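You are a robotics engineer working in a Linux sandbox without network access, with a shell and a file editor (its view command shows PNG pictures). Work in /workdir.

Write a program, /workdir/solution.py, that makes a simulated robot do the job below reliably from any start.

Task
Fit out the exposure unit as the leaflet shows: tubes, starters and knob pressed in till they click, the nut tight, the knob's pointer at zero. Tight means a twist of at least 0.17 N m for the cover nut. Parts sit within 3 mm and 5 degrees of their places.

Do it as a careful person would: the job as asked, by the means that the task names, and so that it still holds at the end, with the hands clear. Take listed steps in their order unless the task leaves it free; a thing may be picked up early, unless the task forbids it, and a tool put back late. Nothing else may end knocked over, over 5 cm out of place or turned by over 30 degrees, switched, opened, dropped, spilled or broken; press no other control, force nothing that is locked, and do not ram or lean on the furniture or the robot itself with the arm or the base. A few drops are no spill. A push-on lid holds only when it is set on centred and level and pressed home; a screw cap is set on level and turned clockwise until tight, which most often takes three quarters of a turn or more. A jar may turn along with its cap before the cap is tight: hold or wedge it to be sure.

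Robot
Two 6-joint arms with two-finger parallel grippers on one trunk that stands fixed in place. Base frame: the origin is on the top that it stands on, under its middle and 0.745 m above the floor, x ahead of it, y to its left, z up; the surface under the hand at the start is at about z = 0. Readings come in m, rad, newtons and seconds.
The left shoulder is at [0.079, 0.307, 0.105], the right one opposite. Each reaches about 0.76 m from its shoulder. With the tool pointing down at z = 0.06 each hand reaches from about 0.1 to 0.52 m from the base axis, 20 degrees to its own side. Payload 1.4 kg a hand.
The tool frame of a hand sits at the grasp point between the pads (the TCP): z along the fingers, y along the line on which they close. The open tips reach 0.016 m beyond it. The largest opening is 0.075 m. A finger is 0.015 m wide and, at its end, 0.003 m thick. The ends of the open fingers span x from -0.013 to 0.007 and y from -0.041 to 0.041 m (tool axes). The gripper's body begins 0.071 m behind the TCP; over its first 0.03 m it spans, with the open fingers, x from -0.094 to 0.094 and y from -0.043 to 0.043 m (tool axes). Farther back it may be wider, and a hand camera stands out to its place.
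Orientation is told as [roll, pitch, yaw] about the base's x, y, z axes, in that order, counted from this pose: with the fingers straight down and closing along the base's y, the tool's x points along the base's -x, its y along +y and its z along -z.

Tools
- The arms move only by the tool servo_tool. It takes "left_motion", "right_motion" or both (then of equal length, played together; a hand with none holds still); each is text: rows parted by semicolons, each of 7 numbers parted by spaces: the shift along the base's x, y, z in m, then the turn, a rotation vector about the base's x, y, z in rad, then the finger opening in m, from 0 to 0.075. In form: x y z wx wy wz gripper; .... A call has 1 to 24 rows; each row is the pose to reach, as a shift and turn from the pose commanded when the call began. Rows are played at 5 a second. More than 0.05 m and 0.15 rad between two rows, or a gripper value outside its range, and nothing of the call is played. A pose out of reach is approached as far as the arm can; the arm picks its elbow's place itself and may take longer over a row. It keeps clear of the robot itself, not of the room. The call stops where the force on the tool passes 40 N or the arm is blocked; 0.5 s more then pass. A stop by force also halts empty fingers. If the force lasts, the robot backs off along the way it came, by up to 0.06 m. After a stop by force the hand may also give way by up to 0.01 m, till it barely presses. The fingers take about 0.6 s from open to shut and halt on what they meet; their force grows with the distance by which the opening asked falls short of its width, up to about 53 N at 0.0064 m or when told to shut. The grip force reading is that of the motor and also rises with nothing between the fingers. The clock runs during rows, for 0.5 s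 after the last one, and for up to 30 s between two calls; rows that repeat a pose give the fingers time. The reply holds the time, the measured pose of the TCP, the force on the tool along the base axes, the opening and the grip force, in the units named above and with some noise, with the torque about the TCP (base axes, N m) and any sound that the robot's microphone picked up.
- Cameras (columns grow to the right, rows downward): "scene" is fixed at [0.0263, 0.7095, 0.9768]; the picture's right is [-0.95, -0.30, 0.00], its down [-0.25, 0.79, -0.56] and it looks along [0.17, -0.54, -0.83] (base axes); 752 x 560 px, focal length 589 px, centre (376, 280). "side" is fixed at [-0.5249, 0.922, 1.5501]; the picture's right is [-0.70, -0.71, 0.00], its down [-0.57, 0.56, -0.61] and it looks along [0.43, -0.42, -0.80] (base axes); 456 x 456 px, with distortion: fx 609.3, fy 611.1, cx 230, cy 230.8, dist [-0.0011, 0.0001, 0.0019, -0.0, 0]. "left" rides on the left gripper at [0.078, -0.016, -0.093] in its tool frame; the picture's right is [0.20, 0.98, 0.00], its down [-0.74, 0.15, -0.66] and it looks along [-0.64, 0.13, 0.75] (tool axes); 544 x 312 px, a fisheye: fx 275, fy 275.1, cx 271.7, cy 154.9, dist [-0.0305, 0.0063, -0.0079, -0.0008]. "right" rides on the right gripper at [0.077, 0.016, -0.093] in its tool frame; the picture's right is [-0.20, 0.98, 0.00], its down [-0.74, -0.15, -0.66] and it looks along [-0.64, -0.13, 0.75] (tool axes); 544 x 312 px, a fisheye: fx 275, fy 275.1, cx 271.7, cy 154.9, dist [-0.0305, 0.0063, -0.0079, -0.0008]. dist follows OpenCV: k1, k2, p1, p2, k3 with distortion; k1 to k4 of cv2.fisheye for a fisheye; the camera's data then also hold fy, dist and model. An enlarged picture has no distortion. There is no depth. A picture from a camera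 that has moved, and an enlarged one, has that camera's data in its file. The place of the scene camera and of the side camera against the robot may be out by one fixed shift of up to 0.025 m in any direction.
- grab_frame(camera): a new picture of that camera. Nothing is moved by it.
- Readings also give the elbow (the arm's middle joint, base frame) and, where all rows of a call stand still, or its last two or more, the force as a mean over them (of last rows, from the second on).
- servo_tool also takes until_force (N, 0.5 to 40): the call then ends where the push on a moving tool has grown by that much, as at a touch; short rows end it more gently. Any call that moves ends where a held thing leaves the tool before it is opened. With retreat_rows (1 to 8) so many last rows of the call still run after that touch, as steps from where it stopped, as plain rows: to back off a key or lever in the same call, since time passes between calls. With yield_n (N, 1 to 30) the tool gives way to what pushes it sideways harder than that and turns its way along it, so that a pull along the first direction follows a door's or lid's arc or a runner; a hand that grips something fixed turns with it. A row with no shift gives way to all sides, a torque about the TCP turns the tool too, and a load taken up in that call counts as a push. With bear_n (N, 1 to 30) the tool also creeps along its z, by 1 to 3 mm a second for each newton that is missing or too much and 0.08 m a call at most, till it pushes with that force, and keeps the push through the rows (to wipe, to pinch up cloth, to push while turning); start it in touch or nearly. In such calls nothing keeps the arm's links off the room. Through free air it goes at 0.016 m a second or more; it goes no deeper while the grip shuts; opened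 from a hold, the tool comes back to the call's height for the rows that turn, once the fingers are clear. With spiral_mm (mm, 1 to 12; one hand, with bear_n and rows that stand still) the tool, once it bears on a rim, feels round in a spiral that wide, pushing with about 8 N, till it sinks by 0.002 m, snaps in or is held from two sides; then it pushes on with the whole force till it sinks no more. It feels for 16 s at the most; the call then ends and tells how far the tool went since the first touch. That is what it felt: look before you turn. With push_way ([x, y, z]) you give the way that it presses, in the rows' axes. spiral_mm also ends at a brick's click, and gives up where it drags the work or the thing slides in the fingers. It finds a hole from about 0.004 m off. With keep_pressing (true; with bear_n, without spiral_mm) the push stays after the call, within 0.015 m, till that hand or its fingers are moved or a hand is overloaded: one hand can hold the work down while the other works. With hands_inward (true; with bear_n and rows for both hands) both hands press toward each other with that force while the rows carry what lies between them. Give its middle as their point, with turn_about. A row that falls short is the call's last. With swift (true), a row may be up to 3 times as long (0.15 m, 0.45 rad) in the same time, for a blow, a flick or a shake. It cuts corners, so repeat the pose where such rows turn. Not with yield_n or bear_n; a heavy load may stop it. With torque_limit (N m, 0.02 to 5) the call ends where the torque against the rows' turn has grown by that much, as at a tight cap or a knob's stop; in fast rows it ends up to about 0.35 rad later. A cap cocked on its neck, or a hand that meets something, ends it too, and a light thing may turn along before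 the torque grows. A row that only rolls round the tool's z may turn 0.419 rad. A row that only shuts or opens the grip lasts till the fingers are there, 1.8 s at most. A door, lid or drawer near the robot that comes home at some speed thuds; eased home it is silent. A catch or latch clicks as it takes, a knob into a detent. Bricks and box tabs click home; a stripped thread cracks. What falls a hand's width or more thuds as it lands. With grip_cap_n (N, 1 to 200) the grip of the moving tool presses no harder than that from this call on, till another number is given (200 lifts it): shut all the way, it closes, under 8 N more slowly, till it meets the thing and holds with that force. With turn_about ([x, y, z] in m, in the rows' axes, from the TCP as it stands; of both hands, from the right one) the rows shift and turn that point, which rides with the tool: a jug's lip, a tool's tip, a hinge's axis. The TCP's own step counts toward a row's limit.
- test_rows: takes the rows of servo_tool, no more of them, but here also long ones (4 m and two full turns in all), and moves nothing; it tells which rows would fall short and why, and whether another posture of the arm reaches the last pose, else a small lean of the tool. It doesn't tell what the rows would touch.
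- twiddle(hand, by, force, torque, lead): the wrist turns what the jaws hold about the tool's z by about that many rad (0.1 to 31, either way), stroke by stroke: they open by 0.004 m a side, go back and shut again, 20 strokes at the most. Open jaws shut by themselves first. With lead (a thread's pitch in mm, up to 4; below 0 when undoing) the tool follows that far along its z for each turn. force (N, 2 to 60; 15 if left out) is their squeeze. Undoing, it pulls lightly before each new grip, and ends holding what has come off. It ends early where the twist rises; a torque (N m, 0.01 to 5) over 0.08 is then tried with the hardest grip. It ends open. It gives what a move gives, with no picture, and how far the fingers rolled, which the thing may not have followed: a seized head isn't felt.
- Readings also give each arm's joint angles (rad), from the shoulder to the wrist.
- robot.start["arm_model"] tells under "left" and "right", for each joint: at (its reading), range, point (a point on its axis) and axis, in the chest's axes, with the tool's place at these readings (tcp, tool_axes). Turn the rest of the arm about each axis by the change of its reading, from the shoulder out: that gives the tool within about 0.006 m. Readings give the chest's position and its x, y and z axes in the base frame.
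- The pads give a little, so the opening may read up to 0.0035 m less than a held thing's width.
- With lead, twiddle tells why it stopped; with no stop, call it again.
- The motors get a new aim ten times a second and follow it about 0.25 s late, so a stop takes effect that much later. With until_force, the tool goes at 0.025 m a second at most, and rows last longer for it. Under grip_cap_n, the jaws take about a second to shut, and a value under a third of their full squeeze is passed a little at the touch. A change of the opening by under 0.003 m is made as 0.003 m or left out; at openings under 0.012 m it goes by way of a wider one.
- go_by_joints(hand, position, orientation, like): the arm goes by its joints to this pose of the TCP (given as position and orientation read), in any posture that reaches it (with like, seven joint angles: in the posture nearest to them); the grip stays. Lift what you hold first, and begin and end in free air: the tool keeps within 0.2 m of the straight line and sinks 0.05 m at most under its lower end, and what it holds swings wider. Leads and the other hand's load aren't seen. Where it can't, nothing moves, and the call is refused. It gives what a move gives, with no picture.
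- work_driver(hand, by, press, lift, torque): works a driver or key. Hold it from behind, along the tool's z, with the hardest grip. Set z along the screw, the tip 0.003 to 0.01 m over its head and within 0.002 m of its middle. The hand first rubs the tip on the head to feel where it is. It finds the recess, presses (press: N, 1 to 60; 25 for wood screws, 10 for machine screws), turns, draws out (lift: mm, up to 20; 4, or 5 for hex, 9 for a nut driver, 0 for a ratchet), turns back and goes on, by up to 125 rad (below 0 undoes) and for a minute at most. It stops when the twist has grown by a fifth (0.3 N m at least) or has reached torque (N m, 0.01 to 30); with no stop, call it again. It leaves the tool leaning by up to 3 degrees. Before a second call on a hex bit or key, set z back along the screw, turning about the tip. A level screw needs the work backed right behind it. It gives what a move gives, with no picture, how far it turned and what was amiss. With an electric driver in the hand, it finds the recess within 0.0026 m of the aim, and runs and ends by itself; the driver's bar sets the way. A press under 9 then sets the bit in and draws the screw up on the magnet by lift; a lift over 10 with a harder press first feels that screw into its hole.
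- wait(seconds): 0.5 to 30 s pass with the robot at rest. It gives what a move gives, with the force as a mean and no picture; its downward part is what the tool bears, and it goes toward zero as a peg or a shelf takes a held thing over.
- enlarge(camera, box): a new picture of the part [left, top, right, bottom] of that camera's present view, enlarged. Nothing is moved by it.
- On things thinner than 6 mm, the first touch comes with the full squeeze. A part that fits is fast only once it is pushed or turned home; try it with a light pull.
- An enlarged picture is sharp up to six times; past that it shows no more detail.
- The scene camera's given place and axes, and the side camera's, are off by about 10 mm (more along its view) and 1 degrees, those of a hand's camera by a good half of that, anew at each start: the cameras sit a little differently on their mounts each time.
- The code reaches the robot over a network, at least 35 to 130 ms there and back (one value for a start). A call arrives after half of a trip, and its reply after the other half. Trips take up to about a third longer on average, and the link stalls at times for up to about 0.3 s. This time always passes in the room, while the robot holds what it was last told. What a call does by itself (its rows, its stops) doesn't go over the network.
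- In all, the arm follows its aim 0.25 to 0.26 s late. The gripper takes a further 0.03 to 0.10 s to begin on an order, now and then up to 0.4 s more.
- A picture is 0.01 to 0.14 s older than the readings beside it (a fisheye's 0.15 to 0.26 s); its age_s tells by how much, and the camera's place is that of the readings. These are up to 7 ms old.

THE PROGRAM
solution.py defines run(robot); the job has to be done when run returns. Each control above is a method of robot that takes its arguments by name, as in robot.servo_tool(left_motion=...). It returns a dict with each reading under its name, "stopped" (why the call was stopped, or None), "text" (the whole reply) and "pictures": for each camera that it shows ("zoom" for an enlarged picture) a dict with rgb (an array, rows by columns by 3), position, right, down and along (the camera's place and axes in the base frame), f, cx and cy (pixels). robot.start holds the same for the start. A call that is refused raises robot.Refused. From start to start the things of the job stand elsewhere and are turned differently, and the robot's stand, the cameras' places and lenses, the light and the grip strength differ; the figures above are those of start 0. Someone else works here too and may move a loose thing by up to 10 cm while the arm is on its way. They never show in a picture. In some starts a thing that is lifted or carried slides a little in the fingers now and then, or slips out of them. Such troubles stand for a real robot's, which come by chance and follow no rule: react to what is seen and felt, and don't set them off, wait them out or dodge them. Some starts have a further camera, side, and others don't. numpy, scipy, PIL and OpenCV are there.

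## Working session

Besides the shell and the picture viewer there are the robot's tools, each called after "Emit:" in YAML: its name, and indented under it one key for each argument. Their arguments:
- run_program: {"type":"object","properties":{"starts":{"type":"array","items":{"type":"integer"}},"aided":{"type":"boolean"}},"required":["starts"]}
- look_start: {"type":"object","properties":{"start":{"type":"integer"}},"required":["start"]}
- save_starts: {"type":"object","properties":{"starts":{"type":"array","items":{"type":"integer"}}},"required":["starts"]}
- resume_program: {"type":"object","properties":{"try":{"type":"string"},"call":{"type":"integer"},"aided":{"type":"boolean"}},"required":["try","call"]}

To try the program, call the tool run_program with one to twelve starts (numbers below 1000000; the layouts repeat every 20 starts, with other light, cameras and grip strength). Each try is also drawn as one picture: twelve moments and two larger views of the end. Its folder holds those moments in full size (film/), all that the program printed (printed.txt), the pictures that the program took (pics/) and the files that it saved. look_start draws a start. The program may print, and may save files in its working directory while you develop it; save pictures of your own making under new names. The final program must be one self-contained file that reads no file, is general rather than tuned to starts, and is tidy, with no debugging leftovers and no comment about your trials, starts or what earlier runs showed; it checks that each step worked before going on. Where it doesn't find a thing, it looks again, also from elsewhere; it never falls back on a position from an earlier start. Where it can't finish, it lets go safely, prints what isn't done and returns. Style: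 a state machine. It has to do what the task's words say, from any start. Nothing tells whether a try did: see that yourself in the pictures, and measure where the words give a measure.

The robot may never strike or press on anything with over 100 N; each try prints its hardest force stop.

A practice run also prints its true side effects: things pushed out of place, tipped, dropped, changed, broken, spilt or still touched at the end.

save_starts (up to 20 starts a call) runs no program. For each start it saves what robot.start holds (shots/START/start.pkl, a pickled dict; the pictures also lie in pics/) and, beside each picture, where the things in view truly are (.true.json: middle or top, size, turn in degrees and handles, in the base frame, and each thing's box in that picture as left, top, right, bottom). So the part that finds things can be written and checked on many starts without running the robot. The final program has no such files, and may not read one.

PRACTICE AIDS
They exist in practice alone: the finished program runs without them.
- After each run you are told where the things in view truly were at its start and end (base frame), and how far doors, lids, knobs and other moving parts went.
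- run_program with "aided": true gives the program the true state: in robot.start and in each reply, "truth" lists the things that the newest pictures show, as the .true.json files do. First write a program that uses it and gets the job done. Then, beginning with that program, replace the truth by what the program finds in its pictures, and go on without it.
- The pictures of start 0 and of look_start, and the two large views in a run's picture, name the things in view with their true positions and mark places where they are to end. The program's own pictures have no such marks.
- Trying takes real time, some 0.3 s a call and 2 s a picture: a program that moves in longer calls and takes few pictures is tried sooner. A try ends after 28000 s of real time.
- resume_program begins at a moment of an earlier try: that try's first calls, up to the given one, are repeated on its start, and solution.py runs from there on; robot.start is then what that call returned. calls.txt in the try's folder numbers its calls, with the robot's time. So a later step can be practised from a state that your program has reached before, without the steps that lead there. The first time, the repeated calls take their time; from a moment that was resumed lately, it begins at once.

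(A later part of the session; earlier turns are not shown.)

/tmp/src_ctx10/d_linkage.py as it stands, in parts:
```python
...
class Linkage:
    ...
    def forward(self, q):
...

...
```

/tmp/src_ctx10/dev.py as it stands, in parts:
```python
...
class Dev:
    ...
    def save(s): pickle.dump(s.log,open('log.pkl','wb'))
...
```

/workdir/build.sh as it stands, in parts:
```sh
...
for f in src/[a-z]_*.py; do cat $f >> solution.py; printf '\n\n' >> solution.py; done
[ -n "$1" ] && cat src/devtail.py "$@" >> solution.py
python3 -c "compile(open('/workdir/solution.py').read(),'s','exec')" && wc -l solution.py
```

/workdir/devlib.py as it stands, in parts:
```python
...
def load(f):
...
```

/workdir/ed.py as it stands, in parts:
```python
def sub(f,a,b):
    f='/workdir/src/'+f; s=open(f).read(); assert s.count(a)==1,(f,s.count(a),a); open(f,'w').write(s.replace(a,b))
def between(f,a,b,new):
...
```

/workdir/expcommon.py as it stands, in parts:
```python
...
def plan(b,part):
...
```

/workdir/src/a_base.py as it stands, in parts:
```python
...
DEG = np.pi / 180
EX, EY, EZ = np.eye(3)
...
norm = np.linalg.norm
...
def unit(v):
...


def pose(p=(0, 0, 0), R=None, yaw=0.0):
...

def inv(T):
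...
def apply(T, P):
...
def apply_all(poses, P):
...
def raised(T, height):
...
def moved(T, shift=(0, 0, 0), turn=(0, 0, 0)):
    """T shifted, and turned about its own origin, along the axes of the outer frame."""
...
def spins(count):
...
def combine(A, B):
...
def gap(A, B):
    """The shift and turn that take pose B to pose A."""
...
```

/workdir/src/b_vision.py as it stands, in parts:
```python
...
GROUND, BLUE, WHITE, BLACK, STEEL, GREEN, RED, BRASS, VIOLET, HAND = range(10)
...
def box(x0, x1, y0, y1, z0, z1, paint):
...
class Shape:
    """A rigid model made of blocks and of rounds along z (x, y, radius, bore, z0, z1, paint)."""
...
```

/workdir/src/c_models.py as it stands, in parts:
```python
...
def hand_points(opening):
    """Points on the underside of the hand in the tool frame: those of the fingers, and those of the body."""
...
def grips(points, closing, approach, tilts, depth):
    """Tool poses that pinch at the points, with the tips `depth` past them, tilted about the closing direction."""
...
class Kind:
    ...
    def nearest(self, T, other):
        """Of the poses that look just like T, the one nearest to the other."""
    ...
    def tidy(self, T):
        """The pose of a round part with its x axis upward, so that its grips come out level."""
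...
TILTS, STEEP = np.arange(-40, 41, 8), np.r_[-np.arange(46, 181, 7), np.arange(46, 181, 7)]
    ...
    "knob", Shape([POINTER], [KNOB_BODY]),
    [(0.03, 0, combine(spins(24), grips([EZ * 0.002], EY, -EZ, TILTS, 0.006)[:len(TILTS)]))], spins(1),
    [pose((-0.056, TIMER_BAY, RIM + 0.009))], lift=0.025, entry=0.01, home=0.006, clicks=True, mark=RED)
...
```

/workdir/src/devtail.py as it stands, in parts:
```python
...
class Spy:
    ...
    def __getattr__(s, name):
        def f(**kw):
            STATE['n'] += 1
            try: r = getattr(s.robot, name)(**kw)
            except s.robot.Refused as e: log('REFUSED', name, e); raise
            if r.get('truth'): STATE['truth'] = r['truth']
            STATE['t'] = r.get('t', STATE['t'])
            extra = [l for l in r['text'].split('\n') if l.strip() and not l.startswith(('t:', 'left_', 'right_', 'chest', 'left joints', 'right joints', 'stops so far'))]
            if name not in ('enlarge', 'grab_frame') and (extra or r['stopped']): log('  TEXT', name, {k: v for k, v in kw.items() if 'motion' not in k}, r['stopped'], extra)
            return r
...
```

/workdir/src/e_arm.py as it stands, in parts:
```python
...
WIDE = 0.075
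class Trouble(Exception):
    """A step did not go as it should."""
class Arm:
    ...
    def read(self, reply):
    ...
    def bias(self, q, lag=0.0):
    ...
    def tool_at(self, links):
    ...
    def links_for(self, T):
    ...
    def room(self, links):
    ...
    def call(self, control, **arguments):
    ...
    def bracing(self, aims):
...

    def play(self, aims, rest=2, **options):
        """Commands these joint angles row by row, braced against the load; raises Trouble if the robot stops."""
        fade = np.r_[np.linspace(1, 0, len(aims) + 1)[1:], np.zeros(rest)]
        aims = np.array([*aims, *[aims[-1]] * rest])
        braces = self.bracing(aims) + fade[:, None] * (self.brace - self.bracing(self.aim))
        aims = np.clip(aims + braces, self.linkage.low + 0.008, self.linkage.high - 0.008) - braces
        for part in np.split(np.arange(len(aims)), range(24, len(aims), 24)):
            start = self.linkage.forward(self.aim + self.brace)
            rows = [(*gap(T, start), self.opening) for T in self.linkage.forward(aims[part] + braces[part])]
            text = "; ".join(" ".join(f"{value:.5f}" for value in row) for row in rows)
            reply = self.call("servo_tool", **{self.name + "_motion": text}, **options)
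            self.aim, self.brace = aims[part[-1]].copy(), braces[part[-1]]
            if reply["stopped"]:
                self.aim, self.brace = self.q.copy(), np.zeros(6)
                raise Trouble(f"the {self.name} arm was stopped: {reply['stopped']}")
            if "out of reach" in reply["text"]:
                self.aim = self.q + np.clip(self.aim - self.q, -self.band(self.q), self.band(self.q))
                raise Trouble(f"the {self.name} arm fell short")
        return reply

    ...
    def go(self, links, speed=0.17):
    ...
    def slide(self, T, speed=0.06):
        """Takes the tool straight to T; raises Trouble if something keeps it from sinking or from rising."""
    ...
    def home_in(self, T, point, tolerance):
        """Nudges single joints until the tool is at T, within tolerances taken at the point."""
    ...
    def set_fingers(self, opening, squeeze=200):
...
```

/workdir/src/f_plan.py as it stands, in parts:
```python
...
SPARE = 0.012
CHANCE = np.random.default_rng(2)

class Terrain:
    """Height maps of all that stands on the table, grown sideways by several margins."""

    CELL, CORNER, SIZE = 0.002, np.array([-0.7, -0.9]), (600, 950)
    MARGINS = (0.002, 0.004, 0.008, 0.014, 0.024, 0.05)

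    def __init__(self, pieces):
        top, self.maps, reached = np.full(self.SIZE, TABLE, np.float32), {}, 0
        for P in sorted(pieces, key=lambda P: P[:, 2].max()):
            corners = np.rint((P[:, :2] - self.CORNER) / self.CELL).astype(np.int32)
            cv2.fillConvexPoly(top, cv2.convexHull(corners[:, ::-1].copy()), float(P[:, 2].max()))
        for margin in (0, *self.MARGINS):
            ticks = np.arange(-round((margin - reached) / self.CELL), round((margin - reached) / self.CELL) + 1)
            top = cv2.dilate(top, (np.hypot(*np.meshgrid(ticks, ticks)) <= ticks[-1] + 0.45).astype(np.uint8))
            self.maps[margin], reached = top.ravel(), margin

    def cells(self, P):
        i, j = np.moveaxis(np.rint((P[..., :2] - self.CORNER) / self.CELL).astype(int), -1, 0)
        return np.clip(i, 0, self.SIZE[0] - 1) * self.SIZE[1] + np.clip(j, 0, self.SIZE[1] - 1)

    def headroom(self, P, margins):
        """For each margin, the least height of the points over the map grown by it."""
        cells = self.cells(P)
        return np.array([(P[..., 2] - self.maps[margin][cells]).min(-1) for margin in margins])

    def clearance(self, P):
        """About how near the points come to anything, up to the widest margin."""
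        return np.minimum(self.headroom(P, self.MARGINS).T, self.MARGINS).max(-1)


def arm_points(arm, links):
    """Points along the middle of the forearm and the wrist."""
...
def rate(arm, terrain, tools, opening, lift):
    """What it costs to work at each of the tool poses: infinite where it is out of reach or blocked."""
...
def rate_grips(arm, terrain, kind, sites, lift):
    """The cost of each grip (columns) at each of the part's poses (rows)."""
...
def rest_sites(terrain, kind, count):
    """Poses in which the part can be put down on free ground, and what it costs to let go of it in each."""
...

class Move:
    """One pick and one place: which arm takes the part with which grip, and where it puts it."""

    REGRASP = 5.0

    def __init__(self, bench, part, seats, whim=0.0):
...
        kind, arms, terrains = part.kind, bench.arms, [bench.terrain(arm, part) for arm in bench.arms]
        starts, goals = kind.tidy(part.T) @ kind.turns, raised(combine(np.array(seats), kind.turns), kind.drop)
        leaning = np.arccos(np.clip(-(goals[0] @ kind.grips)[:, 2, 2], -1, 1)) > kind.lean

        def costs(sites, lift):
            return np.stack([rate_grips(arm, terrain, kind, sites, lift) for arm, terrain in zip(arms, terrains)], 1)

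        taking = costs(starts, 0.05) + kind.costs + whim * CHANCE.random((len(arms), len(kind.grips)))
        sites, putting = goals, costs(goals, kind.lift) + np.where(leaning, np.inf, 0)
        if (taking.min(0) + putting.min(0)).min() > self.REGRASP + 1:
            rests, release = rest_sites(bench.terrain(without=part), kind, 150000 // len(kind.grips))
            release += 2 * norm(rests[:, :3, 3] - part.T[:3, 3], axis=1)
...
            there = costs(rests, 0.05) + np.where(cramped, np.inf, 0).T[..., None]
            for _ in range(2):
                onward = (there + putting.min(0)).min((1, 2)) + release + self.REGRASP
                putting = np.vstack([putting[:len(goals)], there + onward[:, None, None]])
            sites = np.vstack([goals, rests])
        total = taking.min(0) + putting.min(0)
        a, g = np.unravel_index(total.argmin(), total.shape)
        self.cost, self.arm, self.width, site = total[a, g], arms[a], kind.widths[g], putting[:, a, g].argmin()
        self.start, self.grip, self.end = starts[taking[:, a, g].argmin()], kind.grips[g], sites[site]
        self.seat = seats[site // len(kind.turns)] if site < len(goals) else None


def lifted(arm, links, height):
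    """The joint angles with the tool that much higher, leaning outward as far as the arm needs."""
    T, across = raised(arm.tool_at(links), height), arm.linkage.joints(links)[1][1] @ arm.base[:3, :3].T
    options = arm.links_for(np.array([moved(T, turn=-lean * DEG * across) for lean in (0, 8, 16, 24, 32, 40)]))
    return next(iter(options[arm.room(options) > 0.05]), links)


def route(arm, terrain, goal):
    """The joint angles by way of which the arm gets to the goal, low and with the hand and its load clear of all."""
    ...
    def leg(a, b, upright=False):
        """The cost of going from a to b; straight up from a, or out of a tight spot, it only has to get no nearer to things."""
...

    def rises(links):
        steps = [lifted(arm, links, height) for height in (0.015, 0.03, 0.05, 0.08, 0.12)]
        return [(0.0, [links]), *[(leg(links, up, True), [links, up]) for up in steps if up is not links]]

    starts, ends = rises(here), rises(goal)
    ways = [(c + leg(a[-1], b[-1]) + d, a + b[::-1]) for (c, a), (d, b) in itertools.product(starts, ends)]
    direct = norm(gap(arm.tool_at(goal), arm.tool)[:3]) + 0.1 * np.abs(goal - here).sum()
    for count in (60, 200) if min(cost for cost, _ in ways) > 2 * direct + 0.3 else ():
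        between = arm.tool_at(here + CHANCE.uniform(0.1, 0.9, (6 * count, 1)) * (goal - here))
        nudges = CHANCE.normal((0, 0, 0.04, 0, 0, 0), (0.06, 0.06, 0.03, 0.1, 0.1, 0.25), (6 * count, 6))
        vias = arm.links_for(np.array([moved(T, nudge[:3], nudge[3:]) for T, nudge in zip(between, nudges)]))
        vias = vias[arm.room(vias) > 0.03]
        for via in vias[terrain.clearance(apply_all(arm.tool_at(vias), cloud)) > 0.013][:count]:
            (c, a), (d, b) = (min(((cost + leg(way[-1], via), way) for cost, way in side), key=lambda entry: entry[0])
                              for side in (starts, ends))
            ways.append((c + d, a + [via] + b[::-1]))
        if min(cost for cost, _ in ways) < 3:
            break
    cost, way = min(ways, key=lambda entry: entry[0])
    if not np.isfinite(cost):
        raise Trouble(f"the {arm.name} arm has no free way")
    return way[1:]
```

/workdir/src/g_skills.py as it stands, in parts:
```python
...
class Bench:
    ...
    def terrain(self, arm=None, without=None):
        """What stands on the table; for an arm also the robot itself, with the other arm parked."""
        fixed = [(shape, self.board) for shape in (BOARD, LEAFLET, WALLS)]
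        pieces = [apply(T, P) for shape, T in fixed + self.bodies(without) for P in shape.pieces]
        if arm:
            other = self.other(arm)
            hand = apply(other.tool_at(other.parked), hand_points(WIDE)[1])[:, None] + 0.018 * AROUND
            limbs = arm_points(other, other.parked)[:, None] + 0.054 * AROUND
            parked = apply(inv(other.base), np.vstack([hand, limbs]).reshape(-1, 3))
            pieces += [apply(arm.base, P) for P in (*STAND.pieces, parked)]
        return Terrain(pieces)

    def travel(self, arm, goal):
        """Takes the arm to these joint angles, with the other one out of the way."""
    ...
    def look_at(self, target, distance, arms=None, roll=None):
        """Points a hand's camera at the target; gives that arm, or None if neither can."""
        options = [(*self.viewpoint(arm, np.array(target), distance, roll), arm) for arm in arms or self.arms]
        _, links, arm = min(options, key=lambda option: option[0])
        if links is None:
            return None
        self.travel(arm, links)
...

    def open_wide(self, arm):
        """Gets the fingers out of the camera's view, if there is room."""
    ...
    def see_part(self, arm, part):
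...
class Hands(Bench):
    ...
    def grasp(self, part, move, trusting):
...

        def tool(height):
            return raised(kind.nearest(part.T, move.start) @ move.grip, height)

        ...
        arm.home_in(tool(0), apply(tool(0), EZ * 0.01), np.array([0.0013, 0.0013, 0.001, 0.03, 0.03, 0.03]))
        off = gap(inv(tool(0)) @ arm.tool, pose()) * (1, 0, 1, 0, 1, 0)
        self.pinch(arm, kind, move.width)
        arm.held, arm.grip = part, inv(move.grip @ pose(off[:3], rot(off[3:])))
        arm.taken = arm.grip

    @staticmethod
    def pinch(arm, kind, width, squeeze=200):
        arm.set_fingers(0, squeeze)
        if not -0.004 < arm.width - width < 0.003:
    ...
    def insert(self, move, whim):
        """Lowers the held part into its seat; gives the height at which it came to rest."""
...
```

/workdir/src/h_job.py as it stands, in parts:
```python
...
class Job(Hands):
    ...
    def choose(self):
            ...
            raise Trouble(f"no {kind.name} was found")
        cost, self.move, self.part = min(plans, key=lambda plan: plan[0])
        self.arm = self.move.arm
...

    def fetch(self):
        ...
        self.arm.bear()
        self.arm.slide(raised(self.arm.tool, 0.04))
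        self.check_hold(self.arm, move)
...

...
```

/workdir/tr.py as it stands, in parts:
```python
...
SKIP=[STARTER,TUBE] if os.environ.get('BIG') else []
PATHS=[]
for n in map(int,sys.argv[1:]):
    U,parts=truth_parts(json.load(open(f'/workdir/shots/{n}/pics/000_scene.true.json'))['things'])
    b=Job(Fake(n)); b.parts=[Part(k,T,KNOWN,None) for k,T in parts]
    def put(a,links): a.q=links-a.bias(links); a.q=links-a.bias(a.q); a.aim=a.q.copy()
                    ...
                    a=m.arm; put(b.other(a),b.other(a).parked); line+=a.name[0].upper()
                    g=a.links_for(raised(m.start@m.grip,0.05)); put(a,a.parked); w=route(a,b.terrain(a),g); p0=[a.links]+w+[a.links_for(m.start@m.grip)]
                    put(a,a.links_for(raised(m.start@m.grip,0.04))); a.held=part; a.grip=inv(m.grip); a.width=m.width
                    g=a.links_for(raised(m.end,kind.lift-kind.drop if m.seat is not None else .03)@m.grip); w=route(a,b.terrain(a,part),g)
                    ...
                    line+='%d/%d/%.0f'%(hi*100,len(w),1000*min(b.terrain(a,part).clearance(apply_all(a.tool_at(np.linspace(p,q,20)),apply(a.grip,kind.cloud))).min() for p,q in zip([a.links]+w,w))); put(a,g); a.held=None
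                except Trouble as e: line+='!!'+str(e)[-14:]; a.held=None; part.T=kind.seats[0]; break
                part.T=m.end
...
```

```bash
cd /workdir && cat > /tmp/t22.py <<'EOF'
exec(open('/workdir/devlib.py').read())
out=pickle.load(open('/workdir/runs/018_start0/rows.pkl','rb'))
for n in (12,13):
    K=[o for o in out if o[0]=='knob' and o[1]==n]
    ok=[o for o in K if 'every row' in o[-1]]
    print(n,len(K),len(ok))
    for o in sorted(ok,key=lambda o:o[2])[:25]: print('   c %.1f rf %.3f rb %.3f'%o[2:5],o[5].round(2))
    for o in sorted([o for o in K if 'every row' not in o[-1]],key=lambda o:-min(o[3:5]))[:6]: print('  NO c %.1f rf %.3f rb %.3f'%o[2:5],o[5].round(2),o[-1][:150])
P=[o for o in out if o[0]!='knob']; print(len(P))
for o in P:
    if 'every row' not in o[-1]: print(o[:4],len(o[4]),o[-1][:200])
EOF
python3 /tmp/t22.py
```

```text
12 127 5
   c 1.2 rf 0.063 rb 0.029 [-0.67 -0.07  2.46  1.16  1.46  0.25]
   c 1.2 rf 0.068 rb 0.032 [-0.51 -0.04  2.43  1.17  1.5   0.15]
   c 1.6 rf 0.063 rb 0.044 [-0.69  0.09  2.4   1.2   1.44  0.21]
   c 1.9 rf 0.068 rb 0.050 [-0.53  0.12  2.37  1.21  1.49  0.13]
   c 3.6 rf 0.062 rb 0.062 [-0.71  0.25  2.34  1.24  1.42  0.18]
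  NO c 2.0 rf 0.074 rb 0.056 [-0.21  0.13  2.35  1.21  1.6  -0.04] right hand would fall short: row 18, 19, 20, 21, 22, 23 (row 18: the arm would meet the robot's body; short by 0.008 m and 0.0 rad; no clear posture r
  NO c 2.7 rf 0.059 rb 0.056 [-0.88  0.21  2.39  1.22  1.37  0.25] right hand would fall short: row 18, 19, 22, 23 (row 18: the arm would meet the robot's body; short by 0.005 m and 0.07 rad; no clear posture reaches 
  NO c 2.0 rf 0.074 rb 0.056 [-0.37  0.13  2.35  1.21  1.54  0.04] right hand would fall short: row 23 (row 23: the arm would meet the robot's body; short by 0.009 m and 0.0 rad; no clear posture reaches the last pose
  NO c 2.0 rf 0.057 rb 0.052 [-1.06  0.16  2.45  1.19  1.32  0.32] right hand would fall short: row 19, 20, 21, 22, 23 (row 19: the arm would meet the robot's body; short by 0.014 m and 0.0 rad; no clear posture reach
  NO c 1.8 rf 0.056 rb 0.052 [-1.25  0.1   2.51  1.17  1.27  0.38] right hand would fall short: row 18, 19, 20, 21, 22, 23 (row 18: the arm would meet the robot's body; short by 0.007 m and 0.0 rad; no clear posture r
  NO c 1.4 rf 0.053 rb 0.052 [ 0.63 -0.07  2.55  1.15  1.84 -0.45] right hand would fall short: row 18, 19, 20, 21, 22, 23 (row 18: the arm would meet the robot's body; short by 0.014 m and 0.0 rad; no clear posture r
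13 145 14
   c 0.4 rf 0.069 rb 0.032 [ 0.05 -0.52  2.59  1.08  1.57  0.48]
   c 0.5 rf 0.081 rb 0.013 [ 0.08 -0.33  2.52  1.09  1.54  0.25]
   c 0.5 rf 0.076 rb 0.032 [-0.02 -0.36  2.54  1.09  1.52  0.41]
   c 0.8 rf 0.075 rb 0.033 [-0.08 -0.19  2.48  1.12  1.47  0.35]
   c 0.8 rf 0.081 rb 0.026 [ 0.05 -0.16  2.45  1.12  1.51  0.22]
   c 1.1 rf 0.072 rb 0.049 [-0.26 -0.08  2.46  1.14  1.4   0.41]
   c 1.1 rf 0.075 rb 0.042 [-0.11 -0.03  2.42  1.15  1.44  0.3 ]
   c 1.2 rf 0.080 rb 0.043 [0.03 0.   2.39 1.16 1.49 0.19]
   c 1.4 rf 0.071 rb 0.056 [-0.3   0.08  2.41  1.18  1.36  0.34]
   c 1.5 rf 0.075 rb 0.057 [-0.14  0.13  2.36  1.2   1.42  0.25]
   c 1.8 rf 0.080 rb 0.062 [0.01 0.16 2.32 1.21 1.47 0.16]
   c 1.9 rf 0.082 rb 0.064 [ 0.47  0.17  2.31  1.22  1.65 -0.12]
   c 2.1 rf 0.086 rb 0.068 [0.16 0.18 2.3  1.22 1.53 0.06]
   c 2.1 rf 0.088 rb 0.070 [ 0.31  0.18  2.3   1.22  1.59 -0.03]
  NO c 1.2 rf 0.066 rb 0.064 [ 1.09 -0.03  2.51  1.14  1.86 -0.49] right hand would fall short: row 19, 20, 21, 22, 23 (row 19: the arm would meet the robot's body; short by 0.01 m and 0.0 rad; no clear posture reache
  NO c 1.3 rf 0.070 rb 0.060 [-0.46  0.02  2.47  1.15  1.31  0.44] right hand would fall short: row 19, 20, 21, 22, 23 (row 19: the arm would meet the robot's body; short by 0.008 m and 0.0 rad; another posture of the
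  NO c 1.0 rf 0.068 rb 0.060 [-0.4  -0.14  2.52  1.13  1.35  0.52] right hand would fall short: row 19, 20, 21, 22, 23 (row 19: the arm would meet the robot's body; short by 0.011 m and 0.0 rad; no clear posture reach
  NO c 1.3 rf 0.070 rb 0.058 [ 0.93  0.04  2.45  1.16  1.81 -0.4 ] right hand would fall short: row 20, 23 (row 20: the arm would meet the robot's body; short by 0.003 m and 0.0 rad; no clear posture reaches the last 
  NO c 1.2 rf 0.061 rb 0.058 [-0.62 -0.06  2.54  1.14  1.27  0.53] right hand would fall short: row 19, 20, 21, 22, 23 (row 19: the arm would meet the robot's body; short by 0.016 m and 0.0 rad; no clear posture reach
  NO c 1.6 rf 0.076 rb 0.058 [ 0.62  0.14  2.34  1.2   1.7  -0.22] right hand would fall short: row 23 (row 23: the arm would meet the robot's body; short by 0.008 m and 0.0 rad; no clear posture reaches the last pose
582
('pick', 3, 'starter', 'right') 23 right hand would fall short: row 20, 21, 22, 23 (row 20: joint 6 at its end (1 is at the shoulder); short by 0.005 m and 1.868 rad; another posture of the arm reaches the last pose)
('carry', 3, 'starter', 'right') 23 right hand would fall short: row 11, 12 (row 11: joint 6 at its end (1 is at the shoulder); short by 0.003 m and 1.885 rad; another posture of the arm reaches the last pose)
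('carry', 5, 'starter', 'left') 23 left hand would fall short: row 21, 22, 23 (row 21: joint 6 at its end (1 is at the shoulder); short by 0.002 m and 2.356 rad; another posture of the arm reaches the last pose)
('pick', 5, 'starter', 'left') 23 left hand would fall short: row 18, 19, 20, 21, 22, 23 (row 18: joint 6 at its end (1 is at the shoulder); short by 0.019 m and 2.601 rad; another posture of the arm reaches the last pose)
('carry', 5, 'starter', 'left') 23 left hand would fall short: row 9, 10, 11, 12, 13 (row 9: joint 6 at its end (1 is at the shoulder); short by 0.038 m and 2.513 rad; another posture of the arm reaches the last pose)
('pick', 6, 'starter', 'left') 23 left hand would fall short: row 18, 19, 20, 21, 22, 23 (row 18: joint 6 at its end (1 is at the shoulder); short by 0.007 m and 2.845 rad; another posture of the arm reaches the last pose)
('carry', 6, 'starter', 'left') 23 left hand would fall short: row 9, 10, 11, 12, 13, 14 (row 9: joint 6 at its end (1 is at the shoulder); short by 0.022 m and 2.793 rad; another posture of the arm reaches the last pose)
('pick', 6, 'starter', 'left') 23 left hand would fall short: row 14, 15, 16, 17, 18, 19, 20, 21, 22, 23 (row 14: joint 6 at its end (1 is at the shoulder); short by 0.012 m and 2.182 rad; another posture of the arm reaches the last p
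('carry', 6, 'starter', 'left') 23 left hand would fall short: row 7, 8, 9, 10, 11, 12, 13, 14, 15, 16, 17, 18, 23 (row 7: joint 6 at its end (1 is at the shoulder); short by 0.023 m and 2.007 rad; no clear posture reaches the last pos
('carry', 9, 'starter', 'left') 23 left hand would fall short: row 19, 20, 21, 22, 23 (row 19: joint 6 at its end (1 is at the shoulder); short by 0.019 m and 2.513 rad; another posture of the arm reaches the last pose)
('carry', 11, 'knob', 'left') 23 left hand would fall short: row 19, 20, 21, 22, 23 (row 19: joint 6 at its end (1 is at the shoulder); short by 0.011 m and 2.356 rad; another posture of the arm reaches the last pose)
('pick', 13, 'nut', 'right') 23 right hand would fall short: row 23 (row 23: the arm would meet the robot's body; short by 0.011 m and 0.0 rad; no clear posture reaches the last pose from here; it does with the tool turned by [-0.22
('pick', 15, 'nut', 'right') 23 right hand would fall short: row 20, 21, 22, 23 (row 20: joint 6 at its end (1 is at the shoulder); short by 0.009 m and 2.321 rad; another posture of the arm reaches the last pose)
('carry', 15, 'nut', 'right') 23 right hand would fall short: row 10, 11 (row 10: joint 6 at its end (1 is at the shoulder); short by 0.012 m and 2.304 rad; another posture of the arm reaches the last pose)
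('pick', 16, 'reflector', 'left') 23 left hand would fall short: row 17, 18, 19, 20, 21, 22, 23 (row 17: joint 6 at its end (1 is at the shoulder); short by 0.012 m and 2.775 rad; another posture of the arm reaches the last pose)
('carry', 16, 'reflector', 'left') 23 left hand would fall short: row 10, 11, 12, 13, 14, 15, 16 (row 10: joint 6 at its end (1 is at the shoulder); short by 0.021 m and 2.618 rad; another posture of the arm reaches the last pose)
('carry', 19, 'starter', 'left') 23 left hand would fall short: row 20, 21, 22, 23 (row 20: joint 6 at its end (1 is at the shoulder); short by 0.006 m and 2.723 rad; another posture of the arm reaches the last pose)
('pick', 19, 'knob', 'left') 23 left hand would fall short: row 17, 18, 19, 20, 21, 22, 23 (row 17: joint 4 at its end (1 is at the shoulder); short by 0.03 m and 3.613 rad; another posture of the arm reaches the last pose)
('carry', 19, 'knob', 'left') 23 left hand would fall short: row 9, 10, 11, 12, 13, 14 (row 9: joint 4, 6 at its end (1 is at the shoulder); short by 0.04 m and 2.461 rad; another posture of the arm reaches the last pose)
```

```bash
cd /workdir && grep -n "NOTE knob\|NOTE nut" runs/013_start12/log.txt; python3 - <<'EOF'
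import sys; sys.path.insert(0,'/workdir')
from ed import *
between('c_models.py','STAND = ',None,'''POSTS = np.array([(0, 0, 0), (0.06, 0.3, 0), (0.06, -0.3, 0)])  # the mast and the shoulders, in the robot's base frame
FEET = [box(0.02, 0.1, y - 0.1, y + 0.1, 0, 0.022, HAND) for y in POSTS[1:, 1]]
STAND = Shape(FEET, [(0, 0, 0.065, 0, 0, 0.3, HAND), *[(x, y, 0.055, 0, 0, 0.16, HAND) for x, y, _ in POSTS[1:]]])
KEEP_OUT = Shape(FEET, [(0, 0, 0.07, 0, 0, 0.3, HAND),
                        *[(x, y, r, 0, 0, top, HAND) for x, y, _ in POSTS[1:] for r, top in ((0.08, 0.12), (0.07, 0.17))]])
''')
sub('g_skills.py','(*STAND.pieces, parked)','(*KEEP_OUT.pieces, parked)')
sub('c_models.py','''combine(spins(24), grips([EZ * 0.002], EY, -EZ, TILTS, 0.006)[:len(TILTS)]))], spins(1),''',
  '''combine(spins(12), grips([EZ * 0.002], EY, -EZ, [-48, *TILTS, 48], 0.006)))], spins(1),''')
between('f_plan.py','class Move:','def lifted','''class Move:
    """One pick and one place: which arm takes the part with which grip, by which way it comes, and where it puts it."""

    REGRASP = 5.0

    def __init__(self, bench, part, seats, whim=0.0):
        """Plans the first move of the cheapest way of the part to one of the seats; whim varies the grip."""
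        kind, arms = part.kind, bench.arms
        ground, terrains = bench.terrain(without=part), [bench.terrain(arm, part) for arm in arms]
        starts, goals = kind.tidy(part.T) @ kind.turns, raised(combine(np.array(seats), kind.turns), kind.drop)
        leaning = np.arccos(np.clip(-(goals[0] @ kind.grips)[:, 2, 2], -1, 1)) > kind.lean
        dislike = kind.costs + whim * CHANCE.random((len(arms), len(kind.grips)))

        def costs(sites, lift, terrains=terrains):
            return np.stack([rate_grips(arm, terrain, kind, sites, lift) for arm, terrain in zip(arms, terrains)], 1)

        taking, sites, putting = costs(starts, 0.05) + dislike, goals, costs(goals, kind.lift) + np.where(leaning, np.inf, 0)
        if (taking.min(0) + putting.min(0)).min() > self.REGRASP + 1:
            rests, release = rest_sites(ground, kind, 150000 // len(kind.grips))
            release += 2 * norm(rests[:, :3, 3] - part.T[:3, 3], axis=1)
            cramped = [terrain.headroom(apply_all(rests, kind.cloud), [0.008])[0] < -0.001 for terrain in terrains]
            there = costs(rests, 0.05) + np.where(cramped, np.inf, 0).T[..., None]
            for _ in range(2):
                onward = (there + putting.min(0)).min((1, 2)) + release + self.REGRASP
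                putting = np.vstack([putting[:len(goals)], there + onward[:, None, None]])
            sites = np.vstack([goals, rests])
        total = taking + putting.min(0)
        close = np.isinf(total).all()
        if close:
            away = unit(min((part.T[:3, 3] - apply(arms[0].base, POSTS)) * (1, 1, 0), key=norm))
            leaning_away = -(starts[:, None] @ kind.grips)[:, None, :, :3, 2] @ away
            total = costs(starts, 0, [ground, ground]) + dislike + putting.min(0) + 30 * (1 - leaning_away)
        for s, a, g in zip(*np.unravel_index(np.argsort(total, axis=None)[:120], total.shape)):
            self.cost, self.arm, self.width, site = total[s, a, g], arms[a], kind.widths[g], putting[:, a, g].argmin()
            self.start, self.grip, self.end = starts[s], kind.grips[g], sites[site]
            self.seat = seats[site // len(kind.turns)] if site < len(goals) else None
            self.way = np.array([0.05 * EZ, 0 * EZ])
            if not close or np.isinf(self.cost) or self.slants_in(bench, ground, terrains[a], 0.08 / (1 + whim) ** 2):
                return
        self.cost = np.inf

    def backed_off(self, tool, share):
        """The tool pose, taken back by a share of the way that it comes by."""
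        return moved(tool, *(share * self.way))

    def slants_in(self, bench, ground, terrain, beyond):
        """Takes a slanting way to a grip close by the robot's own body; tells whether it is free and the robot allows it."""
        arm, tool = self.arm, self.start @ self.grip
        out = unit(-tool[:3, 2] * (1, 1, 0))
        self.way = np.array([0.08 * out + 0.04 * EZ, 16 * DEG * np.cross(out, EZ)])
        tools = np.array([self.backed_off(tool, share) for share in (1, 0.7, 0.4, 0, -beyond)])
        if np.isinf(rate(arm, terrain, tools[:1], WIDE, 0)[0] + rate(arm, ground, tools[1:3], self.width + SPARE, 0).sum()):
            return False
        bench.travel(arm, arm.parked)
        return arm.would_reach(arm.links_for(tools), self.width + SPARE)


''')
sub('e_arm.py','''    def play(self, aims''','''    def rows(self, angles, opening):
        """The rows that lead from the last command through these joint angles, as the robot's controls take them."""
        start = self.linkage.forward(self.aim + self.brace)
        rows = [(*gap(T, start), opening) for T in self.linkage.forward(angles)]
        return {self.name + "_motion": "; ".join(" ".join(f"{value:.5f}" for value in row) for row in rows)}

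    def would_reach(self, path, opening):
        """Whether the robot would let the links go through these angles."""
        path = np.vstack([np.linspace(self.links, path[0], 8)[1:], path[1:]])
        if self.room(path).min() < 0:
            return False
        aims = path - self.bias(path)
        return "fall short" not in self.robot.test_rows(**self.rows(aims + self.bracing(aims), opening))["text"]

    def play(self, aims''')
between('e_arm.py','''            start = self.linkage.forward(self.aim + self.brace)
            rows = [(*gap(T, start), self.opening)''','''            self.aim, self.brace = aims[part''','''            reply = self.call("servo_tool", **self.rows(aims[part] + braces[part], self.opening), **options)
''')
between('g_skills.py','        def tool(height):','        off = gap(inv(tool(0))','''        def tool(share):
            return move.backed_off(kind.nearest(part.T, move.start) @ move.grip, share)

        self.travel(arm, arm.links_for(tool(1)))
        self.open_wide(arm)
        try:
            for share in (0.4, 0):
                if not self.see_part(arm, part) and not trusting:
                    raise Trouble(f"the {kind.name} is not where it was")
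                if share:
                    arm.set_fingers(move.width + SPARE)
                arm.slide(tool(share))
            arm.home_in(tool(0), apply(tool(0), EZ * 0.01), np.array([0.0013, 0.0013, 0.001, 0.03, 0.03, 0.03]))
''')
between('g_skills.py','        off = gap(inv(tool(0))','        arm.held, arm.grip = part','''            off = gap(inv(tool(0)) @ arm.tool, pose()) * (1, 0, 1, 0, 1, 0)
            self.pinch(arm, kind, move.width)
        except Trouble:
            if move.way[1].any():
                arm.set_fingers(move.width + SPARE)
                arm.go(arm.links_for(tool(1)), 0.06)
            raise
''')
sub('h_job.py','self.arm.slide(raised(self.arm.tool, 0.04))','self.arm.slide(move.backed_off(self.arm.tool, 0.9))')
s=open('/workdir/tr.py').read()
s=s.replace("raised(m.start@m.grip,0.05)","m.backed_off(m.start@m.grip,1)").replace("raised(m.start@m.grip,0.04)","m.backed_off(m.start@m.grip,0.9)")
s=s.replace("PATHS=[]\n","PATHS=[]\nArm.would_reach=lambda a,p,o: a.room(p).min()>=0\nJob.travel=lambda *a: None\n").replace("line+='!!'+str(e)[-14:];","line+='!!'+str(e)[-14:]+str(e.__traceback__.tb_lineno);")
open('/workdir/tr.py','w').write(s)
EOF
grep -n "def grips" -A8 src/c_models.py; (time python3 tr.py 0 1 2 3 4 5 6 7 8 9 > /tmp/tr_a.txt & python3 tr.py 10 11 12 13 14 15 16 17 18 19 > /tmp/tr_b.txt; wait; cat /tmp/tr_a.txt /tmp/tr_b.txt)
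```

```text
25:[34]  NOTE nut (-168.2 -319.8 8.0) up 1.00 sup 0.77 truth-est (0.2 0.8 -0.0) yaw 125.0 tilt 0
32:[43]  NOTE knob (-187.8 -427.0 9.0) up 1.00 sup 0.76 truth-est (-3.2 4.0 -0.0) yaw -9.0 tilt 0
61:def grips(points, closing, approach, tilts, depth):
62-    """Tool poses that pinch at the points, with the tips `depth` past them, tilted about the closing direction."""
63-    poses = []
64-    for point, y, tilt in itertools.product(points, (np.array(closing), -np.array(closing)), tilts):
65-        z = rot(y * tilt * DEG) @ approach
66-        poses.append(pose(point + z * (depth - TIP), np.c_[np.cross(y, z), y, z]))
67-    return np.array(poses)
68-
69-
 0 | ref R12/3/14 | tub L19/3/8 L10/2/8 L10/2/8 L12/3/8 | sta R11/3/24R13/2/7 R13/2/4 R6/1/24R18/3/24R13/3/8 R14/3/24R13/3/7 | tim R12/3/8 | nut R11/2/14 | kno R13/2/15 | pan L21/3/16
 1 | ref R15/2/21 | tub L19/3/8 L10/2/8 L10/2/8 L12/3/8 | sta R14/2/8R11/3/24R13/2/7 R7/2/24R6/1/21R13/2/4 R18/3/28R13/2/8 R5/1/30R14/2/23R12/2/7 | tim R12/3/8 | nut R12/3/14 | kno R11/3/15 | pan L21/3/15
 2 | ref R10/3/8L9/2/8 | tub L12/2/8 L10/2/8 L15/2/8 L10/3/8 | sta R9/2/24L13/3/7 R14/2/23R13/2/4 R14/2/30R14/2/8 R11/3/24L11/3/7 | tim R12/3/8 | nut L14/2/14 | kno R11/1/15 | pan L16/2/14
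 3 | ref L21/3/10 | tub L10/3/8 L10/3/8 L10/3/8 L10/3/8 | sta L11/3/14L14/2/24L11/3/7 L13/2/4 L13/2/8 R14/2/24L13/2/7 | tim L12/3/8 | nut R5/1/24R11/3/24L12/2/14 | kno R12/2/15 | pan L12/3/22
 4 | ref R10/3/14L21/3/14 | tub L12/2/8 L10/2/8 L15/2/8 L10/3/8 | sta L14/3/24L13/3/7 R6/1/24R11/2/23R13/2/4 R14/2/24L13/2/8 R7/1/30L13/2/7 | tim L12/3/16 | nut L12/3/14 | kno R10/1/15 | pan L9/2/-10
 5 | ref R6/2/14L18/3/14 | tub L10/3/8 L10/3/8 L10/3/8 L10/3/8 | sta L11/3/14L11/2/7 R9/2/24L13/2/4 R7/2/24L13/2/8 R8/1/30L13/2/7 | tim L12/3/8 | nut R10/2/22R6/1/28L12/2/14 | kno L11/2/15 | pan L19/3/8
 6 | ref R6/2/24L13/3/14 | tub L10/3/8 L10/3/8 L10/3/8 L11/3/8 | sta R8/2/24R6/1/24L14/2/4 R6/1/20L12/2/7 R9/2/24L13/2/8 R6/1/24R6/1/22L13/2/7 | tim L12/3/8 | nut L12/2/14 | kno L11/2/15 | pan L18/3/22
 7 | ref R11/2/21 | tub L10/2/8 L11/2/8 L12/2/8 L12/3/8 | sta R7/2/24R11/3/24R12/3/7 R6/1/24R13/2/4 R13/2/8 R11/2/24R11/2/7 | tim R12/3/8 | nut R12/3/14 | kno R11/2/15 | pan L14/2/22
 8 | ref R10/3/8L18/2/4 | tub L12/2/8 L10/2/8 L15/2/8 L10/3/8 | sta L14/3/24L13/3/7 R13/2/4 R14/2/8 R14/3/24L11/3/7 | tim R12/3/8 | nut L14/2/14 | kno R12/2/15 | pan L21/3/14
 9 | ref R12/2/14 | tub L10/2/8 L11/2/8 L12/2/8 L12/3/8 | sta L9/2/14R12/3/7 R18/2/24R13/2/4 R13/2/8 R11/2/24R13/3/7 | tim R12/3/8 | nut R12/2/14 | kno R11/2/15 | pan L17/3/14
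10 | ref R21/3/8 | tub L10/2/8 L11/2/8 L12/2/8 L12/3/8 | sta R18/2/24R13/2/7 R13/2/4 R13/2/8 R14/2/24R12/3/7 | tim R12/3/8 | nut R12/3/14 | kno R11/2/15 | pan L13/2/22
11 | ref R6/1/24L!!as no free way25 | tub L10/3/8 L10/3/8 L10/3/8 L10/3/8 | sta R11/3/14L13/2/4 R8/2/24L11/3/7 L13/2/8 R6/1/21L13/2/7 | tim L12/3/8 | nut L12/2/14 | kno L17/2/15 | pan L14/4/22
12 | ref R19/3/21 | tub L19/3/8 L10/2/8 L10/2/8 L12/3/8 | sta R11/2/14R13/3/7 R11/2/24R8/2/29R13/2/4 R14/2/8 R18/3/28R12/2/7 | tim R12/3/8 | nut R11/3/14 | kno R12/3/15 | pan L14/2/22
13 | ref R15/3/14 | tub L19/3/8 L10/2/8 L10/2/8 L12/3/8 | sta R11/2/16R11/3/7 R9/2/24R13/3/4 R11/3/24R13/2/8 R14/2/24R12/2/7 | tim R12/3/8 | nut R9/2/14 | kno R12/2/15 | pan L16/3/14
14 | ref R12/2/21 | tub L19/3/8 L10/2/8 L10/2/8 L12/3/8 | sta R6/2/24R11/3/24R13/2/7 R11/2/24R13/2/4 R11/2/22R13/2/8 R11/3/23R12/2/7 | tim R12/3/8 | nut R12/3/14 | kno R10/2/12 | pan L12/3/22
15 | ref R8/2/14L21/3/14 | tub L10/3/8 L10/3/8 L10/3/8 L10/3/8 | sta L11/3/24L12/3/7 L13/2/4 L13/2/8 R9/2/23L11/2/7 | tim L12/3/8 | nut R5/1/17R12/2/24L14/2/14 | kno L11/2/15 | pan L10/2/-10
16 | ref R13/2/8L10/2/8 | tub L10/3/8 L10/3/8 L10/3/8 L10/3/8 | sta L9/2/22L11/3/7 L13/2/4 R11/2/24L16/2/8 R14/2/24L12/3/7 | tim L12/3/8 | nut L12/2/14 | kno R11/2/15 | pan L18/3/14
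17 | ref R6/2/14L21/3/21 | tub L10/3/8 L10/3/8 L10/3/8 L10/3/8 | sta L9/2/11L11/3/7 L13/2/4 R6/2/24R7/1/24L13/3/8 R9/2/24L13/2/7 | tim L12/3/8 | nut L12/2/14 | kno L11/2/15 | pan L10/2/-10
18 | ref R14/2/21 | tub L19/3/8 L10/2/8 L10/2/8 L12/3/8 | sta R7/2/24R11/2/22R13/2/7 R11/3/24R13/2/4 R18/2/27R13/2/8 R6/1/24R13/2/7 | tim R12/3/8 | nut R10/2/14 | kno R11/3/15 | pan L21/4/-10
19 | ref R8/2/24L15/3/14 | tub L10/3/8 L10/3/8 L10/3/8 L10/3/8 | sta R10/2/24R11/2/24L13/2/4 R11/2/24L13/2/8 L12/2/7 R8/1/27L13/2/7 | tim L12/3/16 | nut R13/2/24L12/3/14 | kno L13/2/15 | pan L10/2/21
real	4m30.939s
user	4m22.836s
sys	0m2.015s
```

```bash
cd /workdir && cat > /tmp/t23.py <<'EOF'
src=open('/workdir/tr.py').read()
src=src.replace("except Trouble as e: line+=","except Trouble as e: dump(a,b,part,g,m); line+=")
head,tail=src.split("PATHS=[]\n",1)
exec(head)
def dump(a,b,part,g,m):
    t=b.terrain(a,a.held); f,bd=hand_points(a.width); print('held',a.held and a.held.kind.name,a.name,'start',m.start[:3,3],'goal',a.tool_at(g)[:3,3],a.links,g)
    for nm,l in (('here',a.links),('goal',g)):
        for h in (0,0.015,0.03,0.05,0.08,0.12):
            q=lifted(a,l,h) if h else l; X=a.tool_at(q)
            print(nm,h,q is l,[round(float(t.clearance(P)),4) for P in (apply(X,f),apply(X,bd),apply(X@a.grip,part.kind.cloud),arm_points(a,q))])
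    im=np.clip((t.maps[0].reshape(t.SIZE)+0.01)*900,0,255).astype(np.uint8); im=np.dstack([im]*3)
    for q,c in ((a.links,(255,0,0)),(g,(0,255,0))):
        X=a.tool_at(q); P=np.vstack([apply(X,bd),apply(X@a.grip,part.kind.cloud),arm_points(a,q)]); i=t.cells(P); im.reshape(-1,3)[i]=c
    Image.fromarray(im[::-1,::-1]).save('/tmp/noway.png'); sys.exit()
exec("PATHS=[]\n"+tail)
EOF
python3 /tmp/t23.py 10 11
```

```text
10 | ref R21/3/8 | tub L10/2/8 L11/2/8 L12/2/8 L12/3/8 | sta R18/2/24R13/2/7 R13/2/4 R13/2/8 R14/2/24R12/3/7 | tim R12/3/8 | nut R12/3/14 | kno R11/2/15 | pan L13/2/22
held reflector left start [ 0.1351 -0.4049  0.012 ] goal [-0.3069  0.4058  0.0504] [0.8577 0.979  0.688  0.8182 1.8282 0.3192] [-1.5905 -0.0553  2.2573  0.261   1.3921 -0.217 ]
here 0 True [0.0492, 0.0404, 0.024, 0.05]
here 0.015 False [0.05, 0.0402, 0.0371, 0.05]
here 0.03 False [0.05, 0.05, 0.05, 0.05]
here 0.05 False [0.05, 0.05, 0.05, 0.05]
here 0.08 False [0.05, 0.05, 0.05, 0.05]
here 0.12 False [0.05, 0.05, 0.05, 0.05]
goal 0 True [0.0432, 0.05, 0.024, 0.05]
goal 0.015 False [0.05, 0.05, 0.024, 0.05]
goal 0.03 False [0.05, 0.05, 0.0331, 0.05]
goal 0.05 False [0.05, 0.05, 0.05, 0.05]
goal 0.08 False [0.05, 0.05, 0.05, 0.05]
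goal 0.12 False [0.05, 0.05, 0.05, 0.05]
```

View /tmp/noway.png

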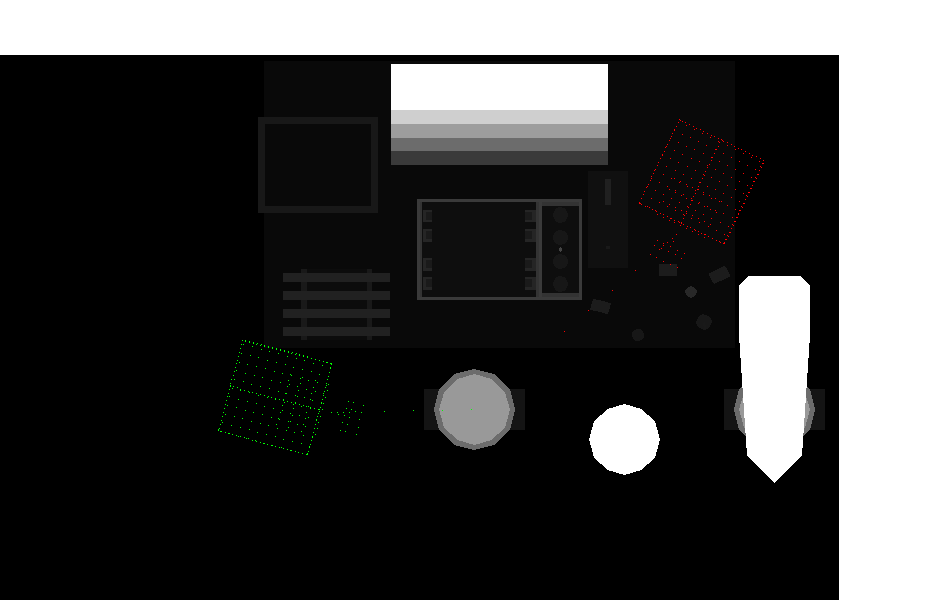

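```bash
cd /workdir && python3 - <<'EOF'
import sys; sys.path.insert(0,'/workdir')
from ed import *
sub('f_plan.py','REGRASP = 5.0','REGRASP = 6.0')
sub('f_plan.py','release += 2 * norm(rests','release += 4 * norm(rests')
between('f_plan.py','    for count in (60, 200) if','    cost, way = min(ways','''    for count in (60, 200) if min(cost for cost, _ in ways) > 2 * direct + 0.3 else ():
        between = arm.tool_at(here + CHANCE.uniform(0.1, 0.9, (6 * count, 1)) * (goal - here))
        nudges = CHANCE.normal((0, 0, 0.04, 0, 0, 0), (0.06, 0.06, 0.03, 0.1, 0.1, 0.25), (6 * count, 6))
        vias = arm.links_for(np.array([moved(T, nudge[:3], nudge[3:]) for T, nudge in zip(between, nudges)]))
        vias = vias[arm.room(vias) > 0.03]
        vias = vias[terrain.clearance(apply_all(arm.tool_at(vias), cloud)) > 0.013][:count]
        outward, homeward = ([min(((cost + leg(way[-1], via), way + [via]) for cost, way in side), key=cheapness) for via in vias]
                             for side in (starts, ends))
        ways += [(c + d, a + b[-2::-1]) for (c, a), (d, b) in zip(outward, homeward)]
        if min(cost for cost, _ in ways) > 3:
            pairs = itertools.product(*[[entry for entry in side if entry[0] < np.inf][:25] for side in (outward, homeward)])
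            ways += [(c + leg(a[-1], b[-1]) + d, a + b[::-1]) for (c, a), (d, b) in pairs]
        if min(cost for cost, _ in ways) < 3:
            break
''')
sub('f_plan.py','cost, way = min(ways, key=lambda entry: entry[0])','cost, way = min(ways, key=cheapness)')
sub('f_plan.py','''class Terrain:''','''def cheapness(option):
    """Sorts options, each a cost and what it buys."""
    return option[0]


class Terrain:''')
for f in ('g_skills.py','h_job.py'):
    p='/workdir/src/'+f; s=open(p).read()
    s=s.replace('key=lambda option: option[0]','key=cheapness').replace('key=lambda plan: plan[0]','key=cheapness'); open(p,'w').write(s)
sub('devtail.py',"if name not in ('enlarge', 'grab_frame') and (extra or r['stopped'])","if name not in ('enlarge', 'grab_frame') and (extra or r.get('stopped'))")
sub('devtail.py',"'motion' not in k}, r['stopped'], extra)","'motion' not in k}, r.get('stopped'), extra)")
EOF
(BIG=1 python3 tr.py 0 1 2 3 4 5 6 7 8 9 > /tmp/tr_a.txt & BIG=1 python3 tr.py 10 11 12 13 14 15 16 17 18 19 > /tmp/tr_b.txt; wait; cat /tmp/tr_a.txt /tmp/tr_b.txt); ./build.sh /dev/null
```

```text
 0 | ref R12/3/14 | tim R12/3/8 | nut R11/2/14 | kno R13/2/15 | pan L18/3/14
 1 | ref R15/2/21 | tim R12/3/8 | nut R12/3/14 | kno R11/3/15 | pan L21/3/15
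 2 | ref R10/3/8L10/2/8 | tim R12/3/8 | nut L14/2/14 | kno R11/1/15 | pan L15/3/14
 3 | ref L21/3/10 | tim L12/3/8 | nut R6/1/30L6/2/15L12/2/14 | kno R12/2/15 | pan L13/2/22
 4 | ref R13/2/8L18/3/8 | tim L12/3/16 | nut L12/3/14 | kno R10/1/15 | pan L9/2/-10
 5 | ref R6/2/14L14/3/14 | tim L12/3/8 | nut R10/2/23L10/1/14 | kno L11/2/15 | pan L19/3/8
 6 | ref R6/2/8L19/3/8 | tim L12/3/8 | nut L12/2/14 | kno L11/2/15 | pan L18/3/22
 7 | ref R13/2/21 | tim R12/3/8 | nut R12/3/14 | kno R11/2/15 | pan L15/3/22
 8 | ref R13/3/8L18/2/4 | tim R12/3/8 | nut L14/2/14 | kno R12/2/15 | pan L21/3/14
 9 | ref R12/3/21 | tim R12/3/8 | nut R12/2/14 | kno R11/2/15 | pan L11/2/14
10 | ref R21/3/8 | tim R12/3/8 | nut R12/3/14 | kno R11/2/15 | pan L15/3/22
11 | ref R6/2/14L12/3/21 | tim L12/3/8 | nut L12/2/14 | kno L17/2/15 | pan L11/3/14
12 | ref R19/3/21 | tim R12/3/8 | nut R11/3/14 | kno R12/3/15 | pan L14/3/21
13 | ref R21/4/14 | tim R12/3/8 | nut R9/2/14 | kno R12/2/15 | pan L17/3/14
14 | ref R15/2/21 | tim R12/3/8 | nut R12/3/14 | kno R10/2/12 | pan L13/3/22
15 | ref R8/2/14L14/3/8 | tim L12/3/8 | nut R5/1/30R7/2/16L12/2/14 | kno L11/2/15 | pan L10/2/-10
16 | ref R6/2/14L18/2/21 | tim L12/3/8 | nut L12/2/14 | kno R11/2/15 | pan L18/3/14
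17 | ref R13/2/8L9/2/8 | tim L12/3/8 | nut L12/2/14 | kno L11/2/15 | pan L10/2/-10
18 | ref R14/3/21 | tim R12/3/8 | nut R10/2/14 | kno R11/3/15 | pan L21/4/-10
19 | ref R13/2/14L15/3/14 | tim L12/3/16 | nut R12/2/27L12/2/14 | kno L13/2/15 | pan L13/2/22
2198 solution.py
```

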